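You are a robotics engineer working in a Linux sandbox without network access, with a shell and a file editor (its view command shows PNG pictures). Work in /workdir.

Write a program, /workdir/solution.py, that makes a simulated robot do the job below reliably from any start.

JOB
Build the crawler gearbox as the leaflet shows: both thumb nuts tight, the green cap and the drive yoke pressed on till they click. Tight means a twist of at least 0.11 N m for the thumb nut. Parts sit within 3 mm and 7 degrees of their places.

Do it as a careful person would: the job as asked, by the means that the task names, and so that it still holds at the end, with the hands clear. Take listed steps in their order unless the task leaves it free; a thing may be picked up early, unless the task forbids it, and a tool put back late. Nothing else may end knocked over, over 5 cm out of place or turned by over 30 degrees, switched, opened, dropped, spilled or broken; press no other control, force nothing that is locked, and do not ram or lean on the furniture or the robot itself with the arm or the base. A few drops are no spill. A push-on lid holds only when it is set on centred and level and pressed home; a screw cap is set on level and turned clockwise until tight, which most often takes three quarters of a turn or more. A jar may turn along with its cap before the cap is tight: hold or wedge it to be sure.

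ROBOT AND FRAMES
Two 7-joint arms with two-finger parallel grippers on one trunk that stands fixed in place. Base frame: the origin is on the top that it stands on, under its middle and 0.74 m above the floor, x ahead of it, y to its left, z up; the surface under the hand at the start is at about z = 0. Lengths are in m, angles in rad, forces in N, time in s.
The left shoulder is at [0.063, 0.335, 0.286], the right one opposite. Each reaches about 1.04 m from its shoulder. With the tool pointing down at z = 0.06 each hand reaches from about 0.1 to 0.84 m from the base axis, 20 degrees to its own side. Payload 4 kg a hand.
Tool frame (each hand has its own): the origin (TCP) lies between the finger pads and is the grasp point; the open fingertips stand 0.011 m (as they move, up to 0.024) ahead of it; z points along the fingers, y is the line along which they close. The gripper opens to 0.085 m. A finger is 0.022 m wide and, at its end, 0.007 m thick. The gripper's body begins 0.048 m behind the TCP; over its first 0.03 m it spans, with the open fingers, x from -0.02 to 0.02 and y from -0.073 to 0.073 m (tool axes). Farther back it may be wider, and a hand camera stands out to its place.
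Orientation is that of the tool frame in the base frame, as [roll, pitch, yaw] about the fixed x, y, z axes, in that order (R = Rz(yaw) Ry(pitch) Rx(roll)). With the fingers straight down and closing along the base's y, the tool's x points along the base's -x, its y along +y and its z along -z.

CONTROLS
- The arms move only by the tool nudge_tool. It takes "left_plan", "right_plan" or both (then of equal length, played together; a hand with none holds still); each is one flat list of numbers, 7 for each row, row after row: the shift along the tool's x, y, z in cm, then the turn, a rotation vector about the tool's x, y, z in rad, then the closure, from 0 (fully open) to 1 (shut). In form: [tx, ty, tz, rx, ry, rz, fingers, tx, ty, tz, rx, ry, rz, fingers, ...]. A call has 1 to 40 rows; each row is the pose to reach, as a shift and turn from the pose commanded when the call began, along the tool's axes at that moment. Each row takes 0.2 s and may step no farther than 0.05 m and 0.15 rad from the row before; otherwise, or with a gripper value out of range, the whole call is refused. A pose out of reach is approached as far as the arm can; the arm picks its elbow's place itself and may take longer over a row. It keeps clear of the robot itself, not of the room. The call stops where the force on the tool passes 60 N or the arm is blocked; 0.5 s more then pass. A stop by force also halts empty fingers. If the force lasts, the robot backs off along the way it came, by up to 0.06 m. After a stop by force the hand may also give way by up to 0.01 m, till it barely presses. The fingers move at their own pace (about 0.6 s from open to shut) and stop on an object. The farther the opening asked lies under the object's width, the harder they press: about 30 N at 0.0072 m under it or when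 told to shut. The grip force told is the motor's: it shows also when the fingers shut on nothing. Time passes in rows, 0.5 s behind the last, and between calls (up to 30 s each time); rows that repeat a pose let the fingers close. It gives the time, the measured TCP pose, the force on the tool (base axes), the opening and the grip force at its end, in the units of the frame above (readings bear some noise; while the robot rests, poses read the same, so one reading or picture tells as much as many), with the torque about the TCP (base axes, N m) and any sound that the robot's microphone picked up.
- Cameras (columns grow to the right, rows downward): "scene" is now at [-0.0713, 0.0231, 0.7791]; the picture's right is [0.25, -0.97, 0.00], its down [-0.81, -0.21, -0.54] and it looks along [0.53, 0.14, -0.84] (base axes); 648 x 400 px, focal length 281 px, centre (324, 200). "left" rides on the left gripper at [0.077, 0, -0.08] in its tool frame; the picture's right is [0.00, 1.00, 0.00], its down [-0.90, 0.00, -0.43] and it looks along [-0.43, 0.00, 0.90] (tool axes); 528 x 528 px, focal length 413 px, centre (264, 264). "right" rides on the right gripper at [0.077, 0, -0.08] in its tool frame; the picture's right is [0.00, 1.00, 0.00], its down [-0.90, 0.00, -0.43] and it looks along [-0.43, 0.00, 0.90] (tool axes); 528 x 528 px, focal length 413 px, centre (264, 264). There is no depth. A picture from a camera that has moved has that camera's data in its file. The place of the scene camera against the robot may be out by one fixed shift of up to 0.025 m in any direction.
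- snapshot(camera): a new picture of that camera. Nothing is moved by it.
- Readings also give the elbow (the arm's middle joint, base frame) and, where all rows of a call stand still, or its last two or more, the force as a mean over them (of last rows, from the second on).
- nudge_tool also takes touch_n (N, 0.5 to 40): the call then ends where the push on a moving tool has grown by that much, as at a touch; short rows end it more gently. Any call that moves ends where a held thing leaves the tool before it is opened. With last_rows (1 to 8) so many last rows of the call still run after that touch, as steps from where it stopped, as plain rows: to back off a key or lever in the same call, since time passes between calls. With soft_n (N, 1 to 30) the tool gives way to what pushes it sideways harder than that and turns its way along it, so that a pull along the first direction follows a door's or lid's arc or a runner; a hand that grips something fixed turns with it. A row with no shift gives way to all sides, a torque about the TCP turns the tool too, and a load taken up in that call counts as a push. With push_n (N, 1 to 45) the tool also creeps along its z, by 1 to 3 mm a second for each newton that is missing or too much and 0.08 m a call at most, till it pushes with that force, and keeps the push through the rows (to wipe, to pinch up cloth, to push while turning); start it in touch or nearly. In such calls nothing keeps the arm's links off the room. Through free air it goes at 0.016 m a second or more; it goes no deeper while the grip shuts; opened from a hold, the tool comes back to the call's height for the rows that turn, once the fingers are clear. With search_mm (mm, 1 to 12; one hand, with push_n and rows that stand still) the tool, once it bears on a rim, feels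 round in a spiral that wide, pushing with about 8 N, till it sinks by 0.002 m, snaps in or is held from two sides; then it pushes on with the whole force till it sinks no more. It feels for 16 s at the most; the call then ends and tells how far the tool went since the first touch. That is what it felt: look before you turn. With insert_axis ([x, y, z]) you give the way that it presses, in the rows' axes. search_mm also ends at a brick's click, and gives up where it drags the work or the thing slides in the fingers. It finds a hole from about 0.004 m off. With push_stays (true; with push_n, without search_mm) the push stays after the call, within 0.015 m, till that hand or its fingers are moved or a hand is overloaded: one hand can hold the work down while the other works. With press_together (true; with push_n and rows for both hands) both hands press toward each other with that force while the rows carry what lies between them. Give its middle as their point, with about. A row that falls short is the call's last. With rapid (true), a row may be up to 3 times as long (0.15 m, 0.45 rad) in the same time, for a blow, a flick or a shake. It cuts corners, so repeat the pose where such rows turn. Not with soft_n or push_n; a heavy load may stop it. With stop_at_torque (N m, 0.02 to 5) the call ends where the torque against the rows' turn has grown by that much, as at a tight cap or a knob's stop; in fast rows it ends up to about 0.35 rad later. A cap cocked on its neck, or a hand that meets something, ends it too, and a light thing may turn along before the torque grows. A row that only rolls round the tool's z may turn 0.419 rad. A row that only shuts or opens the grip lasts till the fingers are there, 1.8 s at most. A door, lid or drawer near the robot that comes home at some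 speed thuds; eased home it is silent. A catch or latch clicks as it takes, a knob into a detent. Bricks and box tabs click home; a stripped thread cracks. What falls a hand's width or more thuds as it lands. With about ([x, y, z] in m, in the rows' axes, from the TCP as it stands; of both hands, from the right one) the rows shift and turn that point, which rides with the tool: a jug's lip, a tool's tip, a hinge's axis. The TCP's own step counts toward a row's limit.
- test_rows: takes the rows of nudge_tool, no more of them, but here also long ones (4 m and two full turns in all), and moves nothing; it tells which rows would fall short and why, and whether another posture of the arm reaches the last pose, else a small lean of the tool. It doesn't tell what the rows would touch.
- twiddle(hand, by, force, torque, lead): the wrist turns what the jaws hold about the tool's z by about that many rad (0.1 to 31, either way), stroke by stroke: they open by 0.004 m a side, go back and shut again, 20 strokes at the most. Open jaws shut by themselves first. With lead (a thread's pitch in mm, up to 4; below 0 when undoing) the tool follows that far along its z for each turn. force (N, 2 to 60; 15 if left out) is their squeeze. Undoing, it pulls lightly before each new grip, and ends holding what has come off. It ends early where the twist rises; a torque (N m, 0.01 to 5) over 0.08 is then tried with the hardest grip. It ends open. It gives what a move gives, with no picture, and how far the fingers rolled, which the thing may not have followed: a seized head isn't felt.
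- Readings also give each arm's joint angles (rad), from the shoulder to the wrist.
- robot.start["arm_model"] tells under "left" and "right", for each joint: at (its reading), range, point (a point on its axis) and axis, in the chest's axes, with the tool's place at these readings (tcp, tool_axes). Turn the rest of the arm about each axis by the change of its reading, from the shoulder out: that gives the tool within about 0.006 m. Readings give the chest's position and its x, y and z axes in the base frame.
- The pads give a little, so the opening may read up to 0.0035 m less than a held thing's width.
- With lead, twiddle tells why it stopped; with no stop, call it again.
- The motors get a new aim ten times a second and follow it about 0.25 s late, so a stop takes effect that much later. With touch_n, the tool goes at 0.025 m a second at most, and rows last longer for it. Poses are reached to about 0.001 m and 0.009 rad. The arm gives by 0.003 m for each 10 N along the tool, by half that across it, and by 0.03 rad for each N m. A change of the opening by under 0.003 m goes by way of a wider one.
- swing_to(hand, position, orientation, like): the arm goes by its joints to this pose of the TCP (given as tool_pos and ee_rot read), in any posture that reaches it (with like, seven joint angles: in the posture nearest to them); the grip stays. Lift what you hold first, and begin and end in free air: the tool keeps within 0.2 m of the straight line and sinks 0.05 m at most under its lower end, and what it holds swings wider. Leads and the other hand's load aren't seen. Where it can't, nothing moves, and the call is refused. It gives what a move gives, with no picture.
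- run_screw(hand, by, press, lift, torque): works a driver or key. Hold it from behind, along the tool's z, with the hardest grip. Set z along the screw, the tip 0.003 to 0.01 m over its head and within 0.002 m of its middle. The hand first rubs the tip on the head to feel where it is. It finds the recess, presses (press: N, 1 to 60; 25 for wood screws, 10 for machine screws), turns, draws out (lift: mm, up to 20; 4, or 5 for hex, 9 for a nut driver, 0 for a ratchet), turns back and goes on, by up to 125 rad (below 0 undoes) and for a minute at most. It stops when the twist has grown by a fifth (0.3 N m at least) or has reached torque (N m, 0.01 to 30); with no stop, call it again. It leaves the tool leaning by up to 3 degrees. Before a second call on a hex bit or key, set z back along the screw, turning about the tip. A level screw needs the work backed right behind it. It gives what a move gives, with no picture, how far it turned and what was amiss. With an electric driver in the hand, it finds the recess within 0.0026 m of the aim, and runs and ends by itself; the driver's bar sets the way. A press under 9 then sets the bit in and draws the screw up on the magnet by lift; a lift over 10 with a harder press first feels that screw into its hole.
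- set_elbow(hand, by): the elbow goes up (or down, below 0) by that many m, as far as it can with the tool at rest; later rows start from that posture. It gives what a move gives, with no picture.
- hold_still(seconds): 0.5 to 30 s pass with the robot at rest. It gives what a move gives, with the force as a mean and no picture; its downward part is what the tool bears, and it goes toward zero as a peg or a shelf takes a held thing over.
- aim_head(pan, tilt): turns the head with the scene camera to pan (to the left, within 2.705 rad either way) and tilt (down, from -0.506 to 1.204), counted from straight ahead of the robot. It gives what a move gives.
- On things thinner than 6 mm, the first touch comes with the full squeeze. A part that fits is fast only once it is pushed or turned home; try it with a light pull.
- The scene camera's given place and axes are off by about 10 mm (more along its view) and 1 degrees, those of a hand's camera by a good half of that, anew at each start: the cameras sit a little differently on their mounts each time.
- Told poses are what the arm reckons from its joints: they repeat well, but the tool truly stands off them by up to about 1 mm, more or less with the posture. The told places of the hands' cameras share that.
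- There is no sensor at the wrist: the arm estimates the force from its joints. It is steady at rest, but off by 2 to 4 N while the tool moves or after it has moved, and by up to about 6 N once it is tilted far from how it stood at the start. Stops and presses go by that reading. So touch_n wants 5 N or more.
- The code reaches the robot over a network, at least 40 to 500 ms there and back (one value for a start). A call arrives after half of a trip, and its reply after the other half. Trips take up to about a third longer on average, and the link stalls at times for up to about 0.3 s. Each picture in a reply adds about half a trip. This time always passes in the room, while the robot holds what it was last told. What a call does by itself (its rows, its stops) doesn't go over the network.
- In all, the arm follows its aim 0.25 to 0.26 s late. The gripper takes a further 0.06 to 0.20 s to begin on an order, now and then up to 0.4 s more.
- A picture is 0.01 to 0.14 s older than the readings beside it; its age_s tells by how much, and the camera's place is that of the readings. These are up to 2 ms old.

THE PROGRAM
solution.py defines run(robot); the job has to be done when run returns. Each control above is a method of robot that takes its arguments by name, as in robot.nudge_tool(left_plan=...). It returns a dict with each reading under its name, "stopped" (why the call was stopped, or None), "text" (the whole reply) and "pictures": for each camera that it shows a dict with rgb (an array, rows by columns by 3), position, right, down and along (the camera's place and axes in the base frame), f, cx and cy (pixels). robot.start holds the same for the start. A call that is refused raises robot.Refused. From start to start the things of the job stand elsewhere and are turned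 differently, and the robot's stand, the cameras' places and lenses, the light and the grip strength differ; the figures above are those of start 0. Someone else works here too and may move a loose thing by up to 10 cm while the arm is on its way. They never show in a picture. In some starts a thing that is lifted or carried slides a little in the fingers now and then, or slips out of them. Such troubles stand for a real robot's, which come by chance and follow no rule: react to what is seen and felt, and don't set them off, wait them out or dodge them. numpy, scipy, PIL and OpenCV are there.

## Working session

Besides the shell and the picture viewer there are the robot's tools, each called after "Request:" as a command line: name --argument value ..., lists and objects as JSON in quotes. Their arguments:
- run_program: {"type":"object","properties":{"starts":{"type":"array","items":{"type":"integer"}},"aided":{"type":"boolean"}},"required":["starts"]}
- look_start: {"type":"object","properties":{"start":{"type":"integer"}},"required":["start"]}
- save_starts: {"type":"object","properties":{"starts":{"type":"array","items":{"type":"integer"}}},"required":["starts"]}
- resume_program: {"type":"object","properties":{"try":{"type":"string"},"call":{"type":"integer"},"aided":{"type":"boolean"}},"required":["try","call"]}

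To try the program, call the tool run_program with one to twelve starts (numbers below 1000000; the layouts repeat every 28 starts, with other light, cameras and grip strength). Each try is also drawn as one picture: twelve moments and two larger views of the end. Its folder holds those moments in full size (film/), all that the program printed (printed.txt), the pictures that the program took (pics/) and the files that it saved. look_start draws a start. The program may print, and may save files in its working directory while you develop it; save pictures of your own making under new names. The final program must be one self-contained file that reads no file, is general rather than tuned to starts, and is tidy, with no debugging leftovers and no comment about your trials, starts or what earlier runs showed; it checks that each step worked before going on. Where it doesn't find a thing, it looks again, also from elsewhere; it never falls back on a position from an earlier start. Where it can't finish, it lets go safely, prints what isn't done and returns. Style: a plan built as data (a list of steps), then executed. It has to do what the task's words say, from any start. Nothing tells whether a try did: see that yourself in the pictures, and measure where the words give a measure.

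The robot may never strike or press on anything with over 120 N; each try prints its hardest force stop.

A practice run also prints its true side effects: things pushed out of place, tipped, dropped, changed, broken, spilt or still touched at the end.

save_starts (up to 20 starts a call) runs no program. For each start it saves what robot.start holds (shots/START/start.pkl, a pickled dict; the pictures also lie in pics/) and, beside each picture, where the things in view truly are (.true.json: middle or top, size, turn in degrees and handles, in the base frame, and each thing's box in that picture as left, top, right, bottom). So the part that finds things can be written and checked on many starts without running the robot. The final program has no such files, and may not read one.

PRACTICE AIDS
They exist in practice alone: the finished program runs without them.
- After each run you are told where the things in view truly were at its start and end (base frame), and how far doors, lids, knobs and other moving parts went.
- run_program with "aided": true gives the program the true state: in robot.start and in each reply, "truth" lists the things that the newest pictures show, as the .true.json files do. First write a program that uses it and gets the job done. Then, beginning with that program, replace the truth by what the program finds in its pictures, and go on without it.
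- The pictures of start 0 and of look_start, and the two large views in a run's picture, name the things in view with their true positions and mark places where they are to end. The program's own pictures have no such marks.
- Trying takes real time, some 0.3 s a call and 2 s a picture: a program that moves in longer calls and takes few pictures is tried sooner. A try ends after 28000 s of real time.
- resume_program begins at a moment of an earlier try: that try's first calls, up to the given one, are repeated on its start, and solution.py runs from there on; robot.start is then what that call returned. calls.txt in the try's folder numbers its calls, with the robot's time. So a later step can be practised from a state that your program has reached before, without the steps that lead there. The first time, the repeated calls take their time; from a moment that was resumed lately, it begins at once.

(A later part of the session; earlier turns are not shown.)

```bash
cd /workdir; cat src/00_head* src/10_parts* src/40_hand*
```

```text
"""Builds the crawler gearbox as its leaflet shows.

Both hands survey the table and calibrate their cameras on the gearbox's base. Each step of
PLAN then fetches one part, watches it in the fingers on its way, feels it onto its seat,
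fastens it if it is a nut or a snap-on part, and checks the result in a picture.
"""

import itertools
import re
from dataclasses import astuple, dataclass, field, replace
from functools import cached_property, partial
from operator import attrgetter

import cv2
import numpy as np
from scipy import ndimage
from scipy.optimize import least_squares
from scipy.spatial import cKDTree
from scipy.spatial.transform import Rotation

MM = 0.001
AHEAD, LEFT, UP = np.eye(3)
ZERO = np.zeros(3)
QUARTER = np.pi / 2


class Trouble(Exception):
    """Something did not go as it should; the step may be tried again."""


def within(value, limits):
    return (value >= limits[0]) & (value <= limits[1])


def first_of(items):
    return next(filter(None, items), None)


def wrap(angle):
    return (angle + np.pi) % (2 * np.pi) - np.pi


def nearest(angle, period, wanted):
    """The angle, give or take whole periods, that lies nearest to the one wanted."""
    return angle + period * np.round((wanted - angle) / period)


def heading(angle):
    return np.stack([np.cos(angle), np.sin(angle), np.zeros_like(angle)], axis=-1)


CIRCLE = heading(np.arange(24) * np.pi / 12)


def spread(low, high, step=4 * MM):
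    return np.linspace(low, high, int(np.ceil((high - low) / step)) + 1)


def table_grid(step):
    x, y = np.meshgrid(np.arange(-0.1, 0.75, step), np.arange(-0.6, 0.6, step), indexing="ij")
    return np.stack([x, y, np.zeros_like(x)], axis=-1)


def bearing_of(vector):
    return np.arctan2(vector[1], vector[0])


def turned(yaw, tilt=0.0):
    """Axes whose z is tilted from the upright toward the bearing yaw."""
    cy, sy, ct, st = np.cos(yaw), np.sin(yaw), np.cos(tilt), np.sin(tilt)
    return np.array([[cy * ct, -sy, cy * st], [sy * ct, cy, sy * st], [-st, 0.0, ct]])


def apart(one, other):
    """The level distance between two points."""
    return np.hypot(one[0] - other[0], one[1] - other[1])


@dataclass(frozen=True)
class Frame:
    """Where a thing is: the middle of its foot, and its axes."""
    origin: np.ndarray
    axes: np.ndarray

    @property
    def yaw(self):
        return bearing_of(self.axes[:, 1]) - np.pi / 2

    def at(self, local):
        return self.origin + np.asarray(local) @ self.axes.T

    def local(self, points):
        return (points - self.origin) @ self.axes

    def carrying(self, inner):
        """The frame that is given in this one's axes."""
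        return Frame(self.at(inner.origin), self.axes @ inner.axes)

    def relative(self, other):
        """Another frame, given in this one's axes."""
        return Frame(self.local(other.origin), self.axes.T @ other.axes)

    def moved(self, shift):
        return Frame(self.origin + shift, self.axes)


def cylinder(place, radius, height):
    """Points on the wall and the top of an upright cylinder."""
    circle = heading(spread(0, 2 * np.pi, 4 * MM / radius))
    wall = [place + radius * circle + z * UP for z in spread(0, height)]
    return np.concatenate(wall + [place + r * circle + height * UP for r in spread(0, radius)])


def block(place, length, width, height):
    """Points that fill a block standing on a place."""
    sides = spread(-length / 2, length / 2), spread(-width / 2, width / 2), spread(0, height, 6 * MM)
    return place + np.stack(np.meshgrid(*sides), axis=-1).reshape(-1, 3)


# ---------------------------------------------------------------------------
# The parts and the plan
# ---------------------------------------------------------------------------

RED, NOT_RED, WARM = (1, -1, 0), (-1, 1, 0), (1, 0, -1)
DARK, LIGHT = (-0.33, -0.33, -0.33), (0.33, 0.33, 0.33)
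ANY = (-9, 9)


@dataclass(frozen=True)
class Edge:
    """An edge that shows in pictures, in mm. The tone is a mix of colours that is higher inside
    the edge than outside (None: any change). Of a circle "all" shows, or its "near" or "far"
    arc; a "wall" is a cylinder's two outlines from z up to top; a "line" runs along y."""
    radius: float
    z: float
    tone: tuple = None
    arc: str = "all"
    teeth: int = 0
    top: float = 0.0
    x: float = 0.0
    y: float = 0.0


@dataclass(frozen=True)
class Patch:
    """How a part looks from afar: ranges of its tones, its width in mm and its middle's redness."""
    red: tuple
    blue: tuple
    light: tuple
    width: tuple = ANY
    middle: tuple = ANY

    def matches(self, view):
        """The pixels of a view that have its colour."""
        return np.all(list(map(within, view.tones, (self.red, self.blue, self.light))), axis=0)


@dataclass(frozen=True, eq=False)
class Kind:
    """A kind of part. Its body is made of discs (radius, from z, to z; in mm); the fingers take
    the first, with their tips at the height tip above its foot. Marks are edges that show only
    at times; signs are edges that tell its ends apart where its shape does not. A clear view
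    shows at least the given share of its edges. One that mirrors takes on the table's colour."""
    name: str
    width: float
    tip: float
    body: tuple
    edges: tuple
    patch: Patch
    rest: float = 0.0
    length: float = 0.0
    marks: tuple = ()
    signs: tuple = ()
    reversible: bool = False
    mirrors: bool = False
    share: float = 0.62

    @cached_property
    def height(self):
        return max(top for _, _, top in self.body) * MM

    @cached_property
    def flat(self):
        return self.width > 1.3 * self.height

    @cached_property
    def hulls(self):
        """The corner points of each convex piece of its body."""
        box = np.array(list(itertools.product((-0.5, 0.5), (-0.5, 0.5), (0,)))) * (self.length, self.width, 0)
        return [np.concatenate([(box if self.length else radius * MM * CIRCLE) + z * MM * UP for z in ends])
                for radius, *ends in self.body]

    @cached_property
    def corners(self):
        return np.concatenate(self.hulls)

    @cached_property
    def reach(self):
        """How far it extends from its middle."""
        return np.linalg.norm(self.corners - self.height / 2 * UP, axis=1).max()

    @cached_property
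    def skin(self):
        if self.length:
            return block(ZERO, self.length, self.width, self.height)
        return np.concatenate([cylinder(low * MM * UP, radius * MM, (top - low) * MM) for radius, low, top in self.body])


@dataclass(eq=False)
class Part:
    """A part on the table. One that is astray does not stand upright where parts are kept."""
    kind: Kind
    frame: Frame
    clarity: float = 0.0
    astray: bool = False
    examined: bool = False

    @property
    def outline(self):
        return self.frame.at(self.kind.skin)

    @property
    def middle(self):
        return self.frame.at(self.kind.height / 2 * UP)


@dataclass(frozen=True)
class Step:
    """One part's way into the gearbox: its place along the base, the height of its foot when it
    is home, the height of the pin or pocket that it goes onto, and what makes it fast."""
    name: str
    kind: Kind
    x: float
    seat: float
    mouth: float
    fastening: str = None


def shaft(name, length, tone, patch, grooved):
    edges = (Edge(3, length), Edge(4, length - 1, tone, "far"), Edge(3.8, 17, tone, "wall", top=length - 2))
    groove = tuple(Edge(3.8, length - depth, None, "near") for depth in (4.4, 5.6) if grooved)
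    return Kind(name, 8 * MM, (length - 18) * MM, ((4, length - 28, length), (4, 0, length - 28)), edges, patch,
                rest=6 * MM, marks=(Edge(4, 1, tone, "near"),), signs=groove, reversible=not grooved, share=0.5)


def rings(z):
    return tuple(Edge(radius, z, x=x / MM) for x in POCKETS for radius in (14.0, 11.65))


POCKETS = FIRST, MIDDLE, OUTPUT = -37.5 * MM, -7.5 * MM, 37.5 * MM
STUDS = (-82.5 * MM, 82.5 * MM)
SOCKETS = (-45 * MM, 0.0, 45 * MM)
SCREWS = tuple(Edge(3, z, DARK, x=x, y=y * side) for side in (-1, 1) for x, y, z in
               ((-64.5, 23, 17.1), (65.5, 23, 17.1), (-102, 34, 9.1), (102, 34, 9.1)))
BASE_EDGES = SCREWS + rings(20)
PRONGS = tuple(edge for x in (-7, -4.7, 4.7, 7) for edge in (
    Edge(2.5, 24.3, arc="line", x=x), Edge(0, 15, arc="wall", top=21, x=x, y=-4.5),
    Edge(0, 15, arc="wall", top=21, x=x, y=4.5)))

BEARING = Kind("bearing", 22 * MM, 3.2 * MM, ((11, 0, 7),),
               (Edge(9, 7, RED), Edge(6.2, 7, NOT_RED)),
               Patch((0.25, 9), (-0.25, 0.3), ANY, (14, 27), (-9, 0.62)), reversible=True)
LONG_SHAFT = shaft("long shaft", 66, None, Patch((0.03, 0.25), (-0.1, 0.3), (-0.9, 9)), grooved=True)
SHORT_SHAFT = shaft("short shaft", 45, DARK, Patch((-0.1, 0.2), (-0.05, 0.35), (-9, -0.3)), grooved=False)
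OUTPUT_SHAFT = shaft("output shaft", 56, WARM, Patch((0.08, 0.5), (-1.2, -0.2), ANY), grooved=True)
SMALL_GEAR = Kind("small gear", 20 * MM, 3 * MM, ((10.7, 0, 15),),
                  (Edge(4.8, 14.6, DARK), Edge(7.2, 14.5, LIGHT, "near"),
                   Edge(11.1, 13.6, WARM, "far", 16), Edge(11.1, 1, WARM, "near", 16)),
                  Patch((0.1, 0.45), (-1.2, -0.35), ANY, (20, 34)), reversible=True)
IDLER_GEAR = Kind("idler gear", 39 * MM, 3 * MM, ((20.7, 0, 15),),
                  (Edge(4.3, 14.5, DARK), Edge(8.75, 14.6, LIGHT, "near"), Edge(14.85, 13.8, DARK, "far"),
                   Edge(21.3, 13.8, LIGHT, "all", 32)),
                  Patch((0.06, 0.25), (-0.15, 0.06), (0.0, 9), (37, 52)), reversible=True)
LARGE_GEAR = Kind("large gear", 49 * MM, 3 * MM, ((25.5, 0, 15),),
                  (Edge(4.5, 14.7, DARK), Edge(8.7, 14.7, LIGHT, "near"), Edge(19.4, 14.3, None, "far"),
                   Edge(25.8, 14.3, DARK, "far", 40), Edge(25.9, 1.3, DARK, "near", 40)),
                  Patch((-0.05, 0.15), (0.07, 0.3), (-9, -0.3), (44, 62)), reversible=True, share=0.45)
SPACER = Kind("spacer", 15 * MM, 6 * MM, ((7.6, 0, 24),),
              (Edge(3.6, 24), Edge(7.8, 24, RED, "far"), Edge(7.8, 4, RED, "wall", top=22),
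               Edge(7.6, 0, RED, "near")),
              Patch((0.25, 9), (-0.25, 0.3), ANY, (14, 30), (0.42, 9)), reversible=True)
BRIDGE = Kind("bridge", 34 * MM, 1 * MM, ((17, 0, 8),),
              rings(9.7) + tuple(Edge(3.4, 6, DARK, x=x / MM) for x in STUDS),
              Patch((-9, -0.1), (0.25, 9), ANY), rest=11 * MM, length=190 * MM, share=0.45)
NUT = Kind("thumb nut", 24 * MM, 7 * MM, ((11.8, 7, 17), (6.5, 0, 7)),
           (Edge(3.25, 17.2, DARK), Edge(11.85, 17.2, DARK, "far", 30), Edge(11.8, 7, DARK, "near", 30)),
           Patch((-0.05, 0.15), (0.05, 0.3), (-9, -0.45), (19, 31)))
SPUR_GEAR = Kind("spur gear", 49 * MM, 2.5 * MM, ((25.2, 0, 12),),
                 (Edge(4.1, 11.3, DARK), Edge(8.5, 11.3, LIGHT, "near"), Edge(19.9, 10.5, DARK, "far"),
                  Edge(25.5, 10.5, WARM, "far", 62), Edge(25.4, 1, WARM, "near", 62)),
                 Patch((0.4, 9), (-1.2, -0.25), ANY, (45, 62)), reversible=True)
YOKE = Kind("drive yoke", 17 * MM, 3 * MM, ((8.5, 0, 13.3), (6.5, 13.3, 24.3)),
            (Edge(8.55, 13.3), Edge(8.1, 0, None, "near"), Edge(8.5, 2, None, "wall", top=12)),
            Patch((0.03, 0.18), (0.02, 0.18), (-0.45, 9), (12, 26)), marks=PRONGS, signs=(Edge(4.2, 0, DARK),), mirrors=True)
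CAP = Kind("green cap", 18 * MM, 4 * MM, ((8.9, 0, 13), (7.4, 13, 15)),
           (Edge(8.85, 13, None, "far"), Edge(7.15, 15), Edge(8.7, -0.3, None, "near"),
            Edge(8.85, 2, None, "wall", top=12)),
           Patch((-0.9, -0.2), (-0.7, -0.12), ANY, (16, 28)), signs=(Edge(4.2, 0, DARK),))
RACK = Patch((0.04, 0.2), (0.045, 0.22), (-9, 0.1))
PAPER = Patch((0.06, 9), (-0.12, 0.12), (-0.15, 9))
LOOSE_KINDS = (BEARING, SMALL_GEAR, IDLER_GEAR, LARGE_GEAR, SPACER, NUT, SPUR_GEAR, YOKE, CAP)

PLAN = [
    Step("first lower bearing", BEARING, FIRST, 16 * MM, 20 * MM),
    Step("middle lower bearing", BEARING, MIDDLE, 16 * MM, 20 * MM),
    Step("output lower bearing", BEARING, OUTPUT, 16 * MM, 20 * MM),
    Step("long shaft", LONG_SHAFT, FIRST, 8 * MM, 23 * MM),
    Step("short shaft", SHORT_SHAFT, MIDDLE, 8 * MM, 23 * MM),
    Step("output shaft", OUTPUT_SHAFT, OUTPUT, 8 * MM, 23 * MM),
    Step("small gear", SMALL_GEAR, FIRST, 23 * MM, 74 * MM),
    Step("idler gear", IDLER_GEAR, MIDDLE, 23 * MM, 53 * MM),
    Step("large gear", LARGE_GEAR, OUTPUT, 23 * MM, 64 * MM),
    Step("first spacer", SPACER, STUDS[0], 16 * MM, 62 * MM),
    Step("second spacer", SPACER, STUDS[1], 16 * MM, 62 * MM),
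    Step("bridge", BRIDGE, 0.0, 40 * MM, 74 * MM),
    Step("first upper bearing", BEARING, FIRST, 46 * MM, 74 * MM),
    Step("middle upper bearing", BEARING, MIDDLE, 46 * MM, 53 * MM),
    Step("output upper bearing", BEARING, OUTPUT, 46 * MM, 64 * MM),
    Step("first thumb nut", NUT, STUDS[0], 46 * MM, 62 * MM, "screw"),
    Step("second thumb nut", NUT, STUDS[1], 46 * MM, 62 * MM, "screw"),
    Step("spur gear", SPUR_GEAR, FIRST, 53 * MM, 74 * MM),
    Step("drive yoke", YOKE, OUTPUT, 53 * MM, 64 * MM, "snap"),
    Step("green cap", CAP, FIRST, 65 * MM, 74 * MM, "snap"),
]


# ---------------------------------------------------------------------------
# The hands
# ---------------------------------------------------------------------------

FULL_OPENING = 0.0851
HALF_PAD = 11 * MM
UPPER_ARM, FOREARM, WRIST = 0.4208, 0.3143, 0.3095
GIVE = 0.3 * MM
OPEN_ZONE = np.array([[0.22, -0.17], [0.33, 0.17]])
ABOVE_PARTS, ROOM_TO_SWING, ABOVE_ALL = 0.12, 0.26, 0.40


@dataclass(frozen=True)
class Pose:
    """A pose of the tool: head is the way to its camera's side, toward which it may lean."""
    position: np.ndarray
    head: float
    lean: float = 0.0

    @cached_property
    def frame(self):
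        return Frame(self.position, turned(self.head, self.lean) * (1, -1, -1))

    def moved(self, shift):
        return replace(self, position=self.position + shift)

    def back(self, distance):
        return self.moved(-distance * self.frame.axes[:, 2])

    def at_height(self, z):
        return self.moved((z - self.position[2]) * UP)

    @property
    def upright(self):
        return replace(self, lean=0.0)

    @property
    def gate(self):
        """The nearest pose in the middle of the table, where the hand is free to turn."""
        return replace(self, position=np.append(np.clip(self.position[:2], *OPEN_ZONE), self.position[2]))


def fingertip_lead(opening):
    """How far the fingertips stand ahead of the TCP."""
    return np.interp(opening / MM, (0, 8, 17, 25, 34, 51, 68, 85), (24, 24.3, 24.4, 23.7, 23.1, 20.6, 16.8, 11)) * MM


def gripper_spheres(opening):
    """Spheres (x, y, z, radius) in the tool's frame that cover fingers, body, wrist and camera."""
    tip, half = fingertip_lead(opening) / MM, opening / 2 / MM
    spheres = [(x * side, (half + out) * finger, tip - back, radius)
               for finger in (-1, 1) for side in (-1, 1)
               for x, out, back, radius in ((2.5, 3.5, 3, 3.5), (7.5, 3.5, 3, 3.5), (6, 5, 12, 5), (5, 7, 23, 7),
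                                            (6, 13, 37, 11), (6, 20, 54, 14), (4, 18, 74, 17))]
    spheres += [(0, 0, -z, radius) for z, radius in ((72, 24), (105, 42), (140, 46), (190, 48), (250, 48), (310, 55))]
    spheres += [(x, y, -95, 22) for x in (55, 80) for y in (-12, 12)]
    return np.array(spheres) * MM


def room(poses, opening, obstacles):
    """The least distance between the gripper at any of these poses and the obstacles."""
    spheres = gripper_spheres(opening)
    centres = np.array([pose.frame.at(spheres[:, :3]) for pose in poses])
    return (obstacles.query(centres, distance_upper_bound=0.08)[0] - spheres[:, 3]).min()


def angle_about(axis, start, end):
    return np.arctan2(np.linalg.det([axis, start, end]), start @ end)


class Hand:
    """One arm with its gripper and camera. It keeps its own measure of where the base is."""

    def __init__(self, robot, side):
        self.robot, self.side, self.shoulder = robot, side, SHOULDERS[side]
        self.sign = 1 if side == "left" else -1
        self.mount, self.base, self.elbow_limit = np.zeros(6), None, 35 * MM
        self.closure, self.parked, self.clicked = 0.0, False, False
        self.read(robot.start)
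        self.aim = self.pose

    def read(self, reply):
        axes = Rotation.from_euler("xyz", reply[self.side + "_ee_rot"]).as_matrix()
        self.tool = Frame(np.array(reply[self.side + "_tool_pos"], float), axes)
        self.pose = Pose(self.tool.origin, np.arctan2(axes[0, 1], -axes[1, 1]), np.arctan2(-axes[2, 0], -axes[2, 2]))
        self.opening, self.angles = reply[self.side + "_opening"], reply[self.side + "_joint angles"]
        self.elbow = np.array(reply[self.side + "_elbow"], float)
        self.push = max(0.0, -axes[:, 2] @ reply[self.side + "_wrist_force"])
        self.clicked |= bool(re.search(r"heard:.*(snap|click)", reply["text"]))
        return reply

    @property
    def along_base(self):
        """The heading along the base at which this hand works with ease."""
        return nearest(self.base.yaw, np.pi, -self.sign * QUARTER)

    @property
    def elbow_drift(self):
        """How far the elbow has swung outward from where the plain posture has it."""
        wrist = self.tool.at(-WRIST * UP) - self.shoulder
        return self.sign * (self.elbow - self.shoulder) @ heading(bearing_of(wrist) + QUARTER)

    @property
    def elbow_room(self):
        """How far the elbow stands within the shoulder's line, beyond which there may be a wall."""
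        return self.sign * (self.shoulder - self.elbow)[1]

    def joints(self, pose):
        """The arm's plain posture at a pose, with the elbow up. None where the pose is out of reach,
        or would take the elbow farther outside the shoulder than its limit."""
        x, _, along = pose.frame.axes.T
        wrist = pose.position - WRIST * along - self.shoulder
        span, azimuth = np.linalg.norm(wrist), bearing_of(wrist)
        if not 0.252 < span < 0.722 or apart(wrist, -2 * self.shoulder * LEFT) < 0.16:
            return None
        elbow = np.pi - np.arccos((UPPER_ARM ** 2 + FOREARM ** 2 - span ** 2) / (2 * UPPER_ARM * FOREARM))
        raised = np.arccos(wrist[2] / span) - np.arcsin(FOREARM * np.sin(elbow) / span)
        if self.sign * UPPER_ARM * np.sin(raised) * np.sin(azimuth) > self.elbow_limit:
            return None
        _, hinge, forearm = turned(azimuth, raised + elbow).T
        wrist_hinge, bend = np.cross(forearm, along), np.arccos(forearm @ along)
        if abs(angle_about(forearm, hinge, wrist_hinge)) > 2.0:
            wrist_hinge, bend = -wrist_hinge, -bend
        twist, roll = angle_about(forearm, hinge, wrist_hinge), angle_about(along, np.cross(along, wrist_hinge), x)
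        if abs(bend) > 2.0 or abs(roll) > 2.75:
            return None
        return [-self.sign * azimuth, raised, 0.0, elbow, self.sign * twist, bend, self.sign * roll]

    def at_ease(self, pose):
        """Whether a pose lies well within the limits of the elbow and the wrist."""
        posture = self.joints(pose)
        return posture is not None and posture[3] < 2.3 and abs(posture[6]) < 2.5

    def line(self, start, end, step):
        """Poses on the straight way from start to end, turned so that the wrist does not wind up."""
        first, last = (bearing_of(pose.position - self.shoulder) for pose in (start, end))
        turn = wrap(end.head - last) - wrap(start.head - first) + wrap(last - first)
        if abs(wrap(turn)) < 0.1:
            turn = wrap(turn)
        count = np.ceil(max(np.linalg.norm(end.position - start.position) / step,
                            np.hypot(turn, end.lean - start.lean) / 0.13, 1))
        return [Pose(start.position + (end.position - start.position) * share, start.head + turn * share,
                     start.lean + (end.lean - start.lean) * share) for share in np.arange(1, count + 1) / count]

    def way(self, waypoints, step=0.03):
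        return [pose for start, end in zip(waypoints, waypoints[1:]) for pose in self.line(start, end, step)]

    def route(self, start, end, opening, obstacles):
        """The waypoints of the simplest free way above the parts, or None. Where it must, the hand
        comes upright first, and goes by the middle of the table."""
        def ways_out(pose):
            pose = pose.at_height(max(high if high < ROOM_TO_SWING else low, ABOVE_PARTS))
            return [pose], [pose, pose.upright], [pose, pose.upright, pose.upright.gate], \
                [pose, pose.gate, pose.upright.gate]

        low, high = sorted((start.position[2], end.position[2]))
        margin = min(15 * MM, room([start, end], opening, obstacles) - 2 * MM)
        for out, back in sorted(itertools.product(ways_out(start), ways_out(end)), key=lambda pair: sum(map(len, pair))):
            waypoints = out + back[::-1] + [end]
            way = self.way([start] + waypoints)[2:]
            if all(map(self.joints, way)) and room(way, opening, obstacles) > margin:
                return waypoints
        return None

    def middle_for(self, pose):
        """An easy pose in the middle of the table from which to make for this one."""
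        return replace(pose.upright.gate, head=-self.sign * QUARTER)

    def gets_to(self, pose, opening, obstacles):
        return bool(self.joints(pose) and self.route(self.middle_for(pose), pose, opening, obstacles))

    def rows(self, poses):
        rows = []
        for pose in poses:
            step = self.aim.frame.relative(pose.frame)
            rows += [*(step.origin * 100), *Rotation.from_matrix(step.axes).as_rotvec(), self.closure]
        return {self.side + "_plan": [float(value) for value in rows]}

    def play(self, poses, **options):
        """Run through the poses in one call; tells why it ended before the last, if it did."""
        reply = self.read(self.robot.nudge_tool(**self.rows(poses), **options))
        short = np.linalg.norm(self.pose.position - poses[-1].position) > 8 * MM
        ended = reply["stopped"] or ("out of reach" if short else None)
        if "push_n" in options:
            self.aim = self.pose.back(-GIVE * self.push)
        else:
            self.aim = self.pose if ended else poses[-1]
        return ended

    def glide(self, *waypoints, step=0.03):
        """Go through free air by straight lines, in stretches that are short where the elbow has little room."""
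        way = self.way((self.aim,) + waypoints, step)
        while way:
            if abs(self.elbow_drift) > 0.125 or self.elbow_drift > max(0.02, self.elbow_room):
                self.tuck_elbow()
            count = int(np.clip(2 + self.elbow_room / 0.02, 2, 10))
            stretch, way = way[:count], way[count:]
            if ended := self.play(stretch + stretch[-1:]):
                raise Trouble(f"the {self.side} hand did not get there: {ended}")

    def tuck_elbow(self):
        posture = self.joints(self.aim)
        if posture and posture[5] > 0.3 and np.abs(np.subtract(posture, self.angles)).max() < 0.9:
            self.swing(self.aim)
        else:
            self.read(self.robot.set_elbow(hand=self.side, by=0.2))

    def rise(self, direction, z):
        """Draw away from the parts, slowly at first, till the TCP is at least this high."""
        if self.aim.position[2] < z:
            self.glide(self.aim.moved(0.02 * direction), step=0.01)
            self.glide(self.aim.moved(max(0.0, z - self.aim.position[2]) / direction[2] * direction))

    def swing(self, pose):
        """Go by the joints, which ends exactly at the pose and in the plain posture."""
        like = self.joints(pose)
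        if like is None:
            raise Trouble(f"out of the {self.side} hand's reach")
        angles = Rotation.from_matrix(pose.frame.axes).as_euler("xyz")
        reply = self.read(self.robot.swing_to(hand=self.side, position=pose.position.tolist(),
                                              orientation=angles.tolist(), like=[float(j) for j in like]))
        self.aim = self.pose if reply["stopped"] else pose
        if reply["stopped"]:
            raise Trouble(f"the {self.side} hand did not get there: {reply['stopped']}")

    def travel(self, pose, obstacles):
        """Go to a pose above the things on the table. Only a far leaning hand is left as it comes."""
        waypoints = None if self.parked else self.route(self.aim, pose, self.opening, obstacles)
        if waypoints is None:
            self.play(self.line(self.aim, self.aim.at_height(max(self.aim.position[2], ROOM_TO_SWING)), 0.02))
            self.swing(self.middle_for(pose).at_height(ABOVE_ALL))
            self.parked = False
            waypoints = self.route(self.aim, pose, self.opening, obstacles)
        if waypoints is None:
            raise Trouble(f"there is no free way for the {self.side} hand")
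        self.glide(*waypoints)
        if pose.lean > -0.35:
            self.straighten(pose)

    def straighten(self, pose):
        """Swing into the plain posture; where the arm is far from it, high above the table."""
        if np.abs(np.subtract(self.joints(pose), self.angles)).max() > 0.9 and pose.position[2] < ROOM_TO_SWING:
            high = pose.at_height(ROOM_TO_SWING)
            self.glide(high)
            self.swing(high)
            self.glide(pose)
        self.swing(pose)

    def park(self, obstacles):
        if not self.parked:
            if self.aim.position[2] < ROOM_TO_SWING:
                self.travel(self.middle_for(self.aim).at_height(max(self.aim.position[2], ABOVE_PARTS)), obstacles)
            self.glide(self.aim.at_height(max(ABOVE_ALL, self.aim.position[2])))
            self.swing(Pose(np.array([0.5, 0.33 * self.sign, 0.6]), 0.0, -0.6))
            self.parked = True

    def feel(self, pose, step=2.5 * MM):
        """Go slowly toward a pose, till a touch ends the way; tells how much of it is left."""
        start, way = self.aim, pose.position - self.aim.position
        if self.play(self.line(start, pose, step) + [pose], touch_n=6.0):
            self.aim = start.moved(way * ((self.pose.position - start.position) @ way) / (way @ way))
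        return np.linalg.norm(pose.position - self.aim.position)

    def grip(self, opening):
        self.closure = float(np.clip(1 - opening / FULL_OPENING, 0, 1))
        self.play([self.aim] * 3)

    def twiddle(self, angle, torque):
        """Turn a nut on its thread; tells whether it stopped at the torque, and how far it rolled."""
        reply = self.read(self.robot.twiddle(hand=self.side, by=angle, lead=1.0, torque=torque))
        self.aim, self.closure = self.pose, float(np.clip(1 - self.opening / FULL_OPENING, 0, 1))
        return "torque asked for" in (reply["stopped"] or ""), abs(reply["fingers rolled"])

    def look(self):
        self.play([self.aim] * 2)
        return View(self.robot.snapshot(camera=self.side)["pictures"][self.side], self.mount)
```

```bash
cd /workdir; cat src/45_bench* src/90_run*
```

```text
# ---------------------------------------------------------------------------
# Looking over the table
# ---------------------------------------------------------------------------

SURVEY = ((0.34, 0.12, 1.57), (0.34, 0.30, -1.57), (0.22, 0.22, 0.0), (0.20, 0.02, -0.3))


class Bench:
    """The two hands, of which one works at a time, and what their cameras have seen."""

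    def __init__(self, robot):
        self.hands = [Hand(robot, "left"), Hand(robot, "right")]
        self.hand = self.hands[0]
        self.table = Table()
        self.asides, self.overviews = itertools.cycle((0.0, 0.018, -0.015, -0.005, 0.01)), {}
        self.inspector, self.earlier, self.earlier_loose = None, [], None

    def use(self, hand):
        for other in self.hands:
            if other is not hand:
                other.park(self.table.obstacles())
        self.hand = hand

    def go(self, pose):
        self.hand.travel(pose, self.table.obstacles())

    def look_from(self, pose):
        self.go(pose)
        return self.hand.look()

    def look_around(self, hand, aside):
        """Views of this hand's half of the table; with another aside, from a little elsewhere."""
        self.use(hand)
        hand.park(self.table.obstacles())
        hand.grip(FULL_OPENING)
        poses = [Pose(np.array([x, (y + aside) * hand.sign, 0.33]), (head + 8 * aside) * hand.sign)
                 for x, y, head in SURVEY]
        views = [self.look_from(poses[0])]
        for pose in poses[1:]:
            hand.glide(pose)
            views.append(hand.look())
        return views

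    def survey(self):
        """Calibrate the cameras, list the parts, map the obstacles and look at the empty base."""
        views, aside = [], next(self.asides)
        for hand in self.hands:
            own = self.look_around(hand, aside)
            if hand.base is None:
                self.calibrate(views + own)
                for view in own:
                    view.set_mount(hand.mount)
            self.overviews[hand] = aside, own
            views += own
        rack = find_rack(views)
        self.table.loose = find_shafts(views, rack)
        for view in views:
            self.table.note(view)
        if not self.table.listed(BRIDGE):
            raise Trouble("the bridge is not seen")
        self.table.map_out(views, self.hand.base, rack)
        for hand in self.hands:
            hand.elbow_limit = max(hand.elbow_limit, max(hand.sign * (self.table.edges - hand.shoulder[1])) - 0.07)
        self.remember(self.inspect(self.hand))

    def look_again(self):
        """Bring the list of loose parts up to date with new views of the whole table."""
        aside = next(self.asides)
        for hand in self.hands:
            for view in self.look_around(hand, aside):
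                self.table.note(view)

    def calibrate(self, survey):
        hand, base = self.hand, first_of(map(find_base, survey))
        if base is None:
            raise Trouble("the gearbox's base is not seen")
        sightings, outward = [], bearing_of(base.origin - hand.shoulder)
        for head in outward + hand.sign * np.array([2.4, 0.8, -0.8, -2.4]):
            view = self.look_from(Pose(base.origin * (1, 1, 0) + 0.18 * UP + 0.04 * heading(head), head))
            seen = find_base(view)
            sightings += screw_sightings(view, seen) if seen else []
        hand.mount, base = calibrate(sightings, base)
        along = nearest(base.yaw, np.pi, outward)
        for x, z, head in ((STUDS[0], 0.12, along), (STUDS[1], 0.12, along), (0, 0.085, along),
                           (0, 0.085, outward + hand.sign * 2.4)):
            sightings += screw_sightings(self.look_from(Pose(base.at([x, 0, z]), head)), base)
        hand.mount, hand.base = calibrate(sightings, base)

    def inspect(self, hand):
        """Views of the gearbox from both sides, always from the same places."""
        self.use(hand)
        hand.grip(FULL_OPENING)
        return [self.look_from(Pose(hand.base.at(0.14 * UP) - 0.02 * heading(head), head))
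                for head in hand.along_base + np.array([-1.4, 1.4])]

    def remember(self, views):
        """Keep views of the gearbox as it should be, to tell later what has fallen onto it."""
        self.inspector, self.earlier = self.hand, views
        self.earlier_loose = np.concatenate([self.table.clutter] + [part.outline for part in self.table.loose])

    def vantages(self, hand, place):
        """Poses from which a hand can look at a place closely, from up to three sides."""
        obstacles = self.table.obstacles()

        def free(pose):
            return (hand.at_ease(pose) and room([pose], FULL_OPENING, obstacles) > 12 * MM
                    and hand.gets_to(pose, FULL_OPENING, obstacles))

        choices = list(itertools.product((0.115, 0.17), (0.15, -0.2, 0.45), (0.0, 0.4, -0.4, 0.8, -0.8)))
        sides = [[Pose(place, side + aside, lean).back(distance) for distance, lean, aside in choices]
                 for side in bearing_of(place - hand.shoulder) + np.array([-2.0, 0.0, 2.0])]
        return list(filter(None, (first_of(filter(free, poses)) for poses in sides)))

    def leads(self, kind, near, changes):
        """Places where a missing part may lie: what has changed on and around the gearbox, the
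        place where it was last, and what has changed on the rest of the table."""
        def nearest_of(novelties):
            places = filter(self.table.covers, places_of(kind, novelties))
            return sorted(places, key=lambda place: apart(place, near))[:4]

        yield from nearest_of(changes)
        yield np.append(near[:2], 12 * MM)
        known = np.concatenate([part.outline for part in self.table.loose + self.table.built + self.table.rests])
        for hand in sorted(self.hands, key=lambda hand: -hand.sign * near[1]):
            aside, earlier = self.overviews[hand]
            views = self.look_around(hand, aside)
            yield from nearest_of([Novelty.since(view, old, known) for view, old in zip(views, earlier)])

    def seek(self, kind, near):
        """Find a part that has fallen or was moved, on the gearbox or on the table, and list it."""
        changes = [Novelty.since(view, earlier, self.earlier_loose)
                   for view, earlier in zip(self.inspect(self.inspector), self.earlier)]
        examined = []
        for place in self.leads(kind, near, changes):
            if all(np.linalg.norm(place - other) > 12 * MM for other in examined):
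                examined.append(place)
                if part := self.examine(kind, place, changes):
                    self.table.loose.append(part)
                    return

    def examine(self, kind, place, changes):
        """Look closely at a place; gives the part of this kind that lies there, or None."""
        options = [(hand, self.vantages(hand, place)) for hand in self.hands]
        hand, poses = max(options, key=lambda option: (len(option[1]), option[0] is self.inspector))
        self.use(hand)
        hand.grip(FULL_OPENING)
        views, changes = [self.look_from(pose) for pose in poses], changes * (hand is self.inspector)
        known = self.table.points() if kind is BRIDGE else self.table.points_not_blue()
        novelties = [Novelty.besides(view, known, blue_too=kind is not BRIDGE) for view in views] + changes
        novelties = list(filter(None, (novelty.around(kind, place) for novelty in novelties)))
        return find_stray(kind, novelties, views, self.table.points())


def run(robot):
    job = Job(robot)
    steps = list(PLAN)
    if job.persist("looking over the table", job.prepare):
        while steps and job.persist(steps[0].name, partial(job.attempt, steps[0])):
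            steps.pop(0)
    job.persist("withdrawing the hands", job.withdraw)
    print("Not done: " + ", ".join(step.name for step in steps) if steps else "The gearbox is built.")
```

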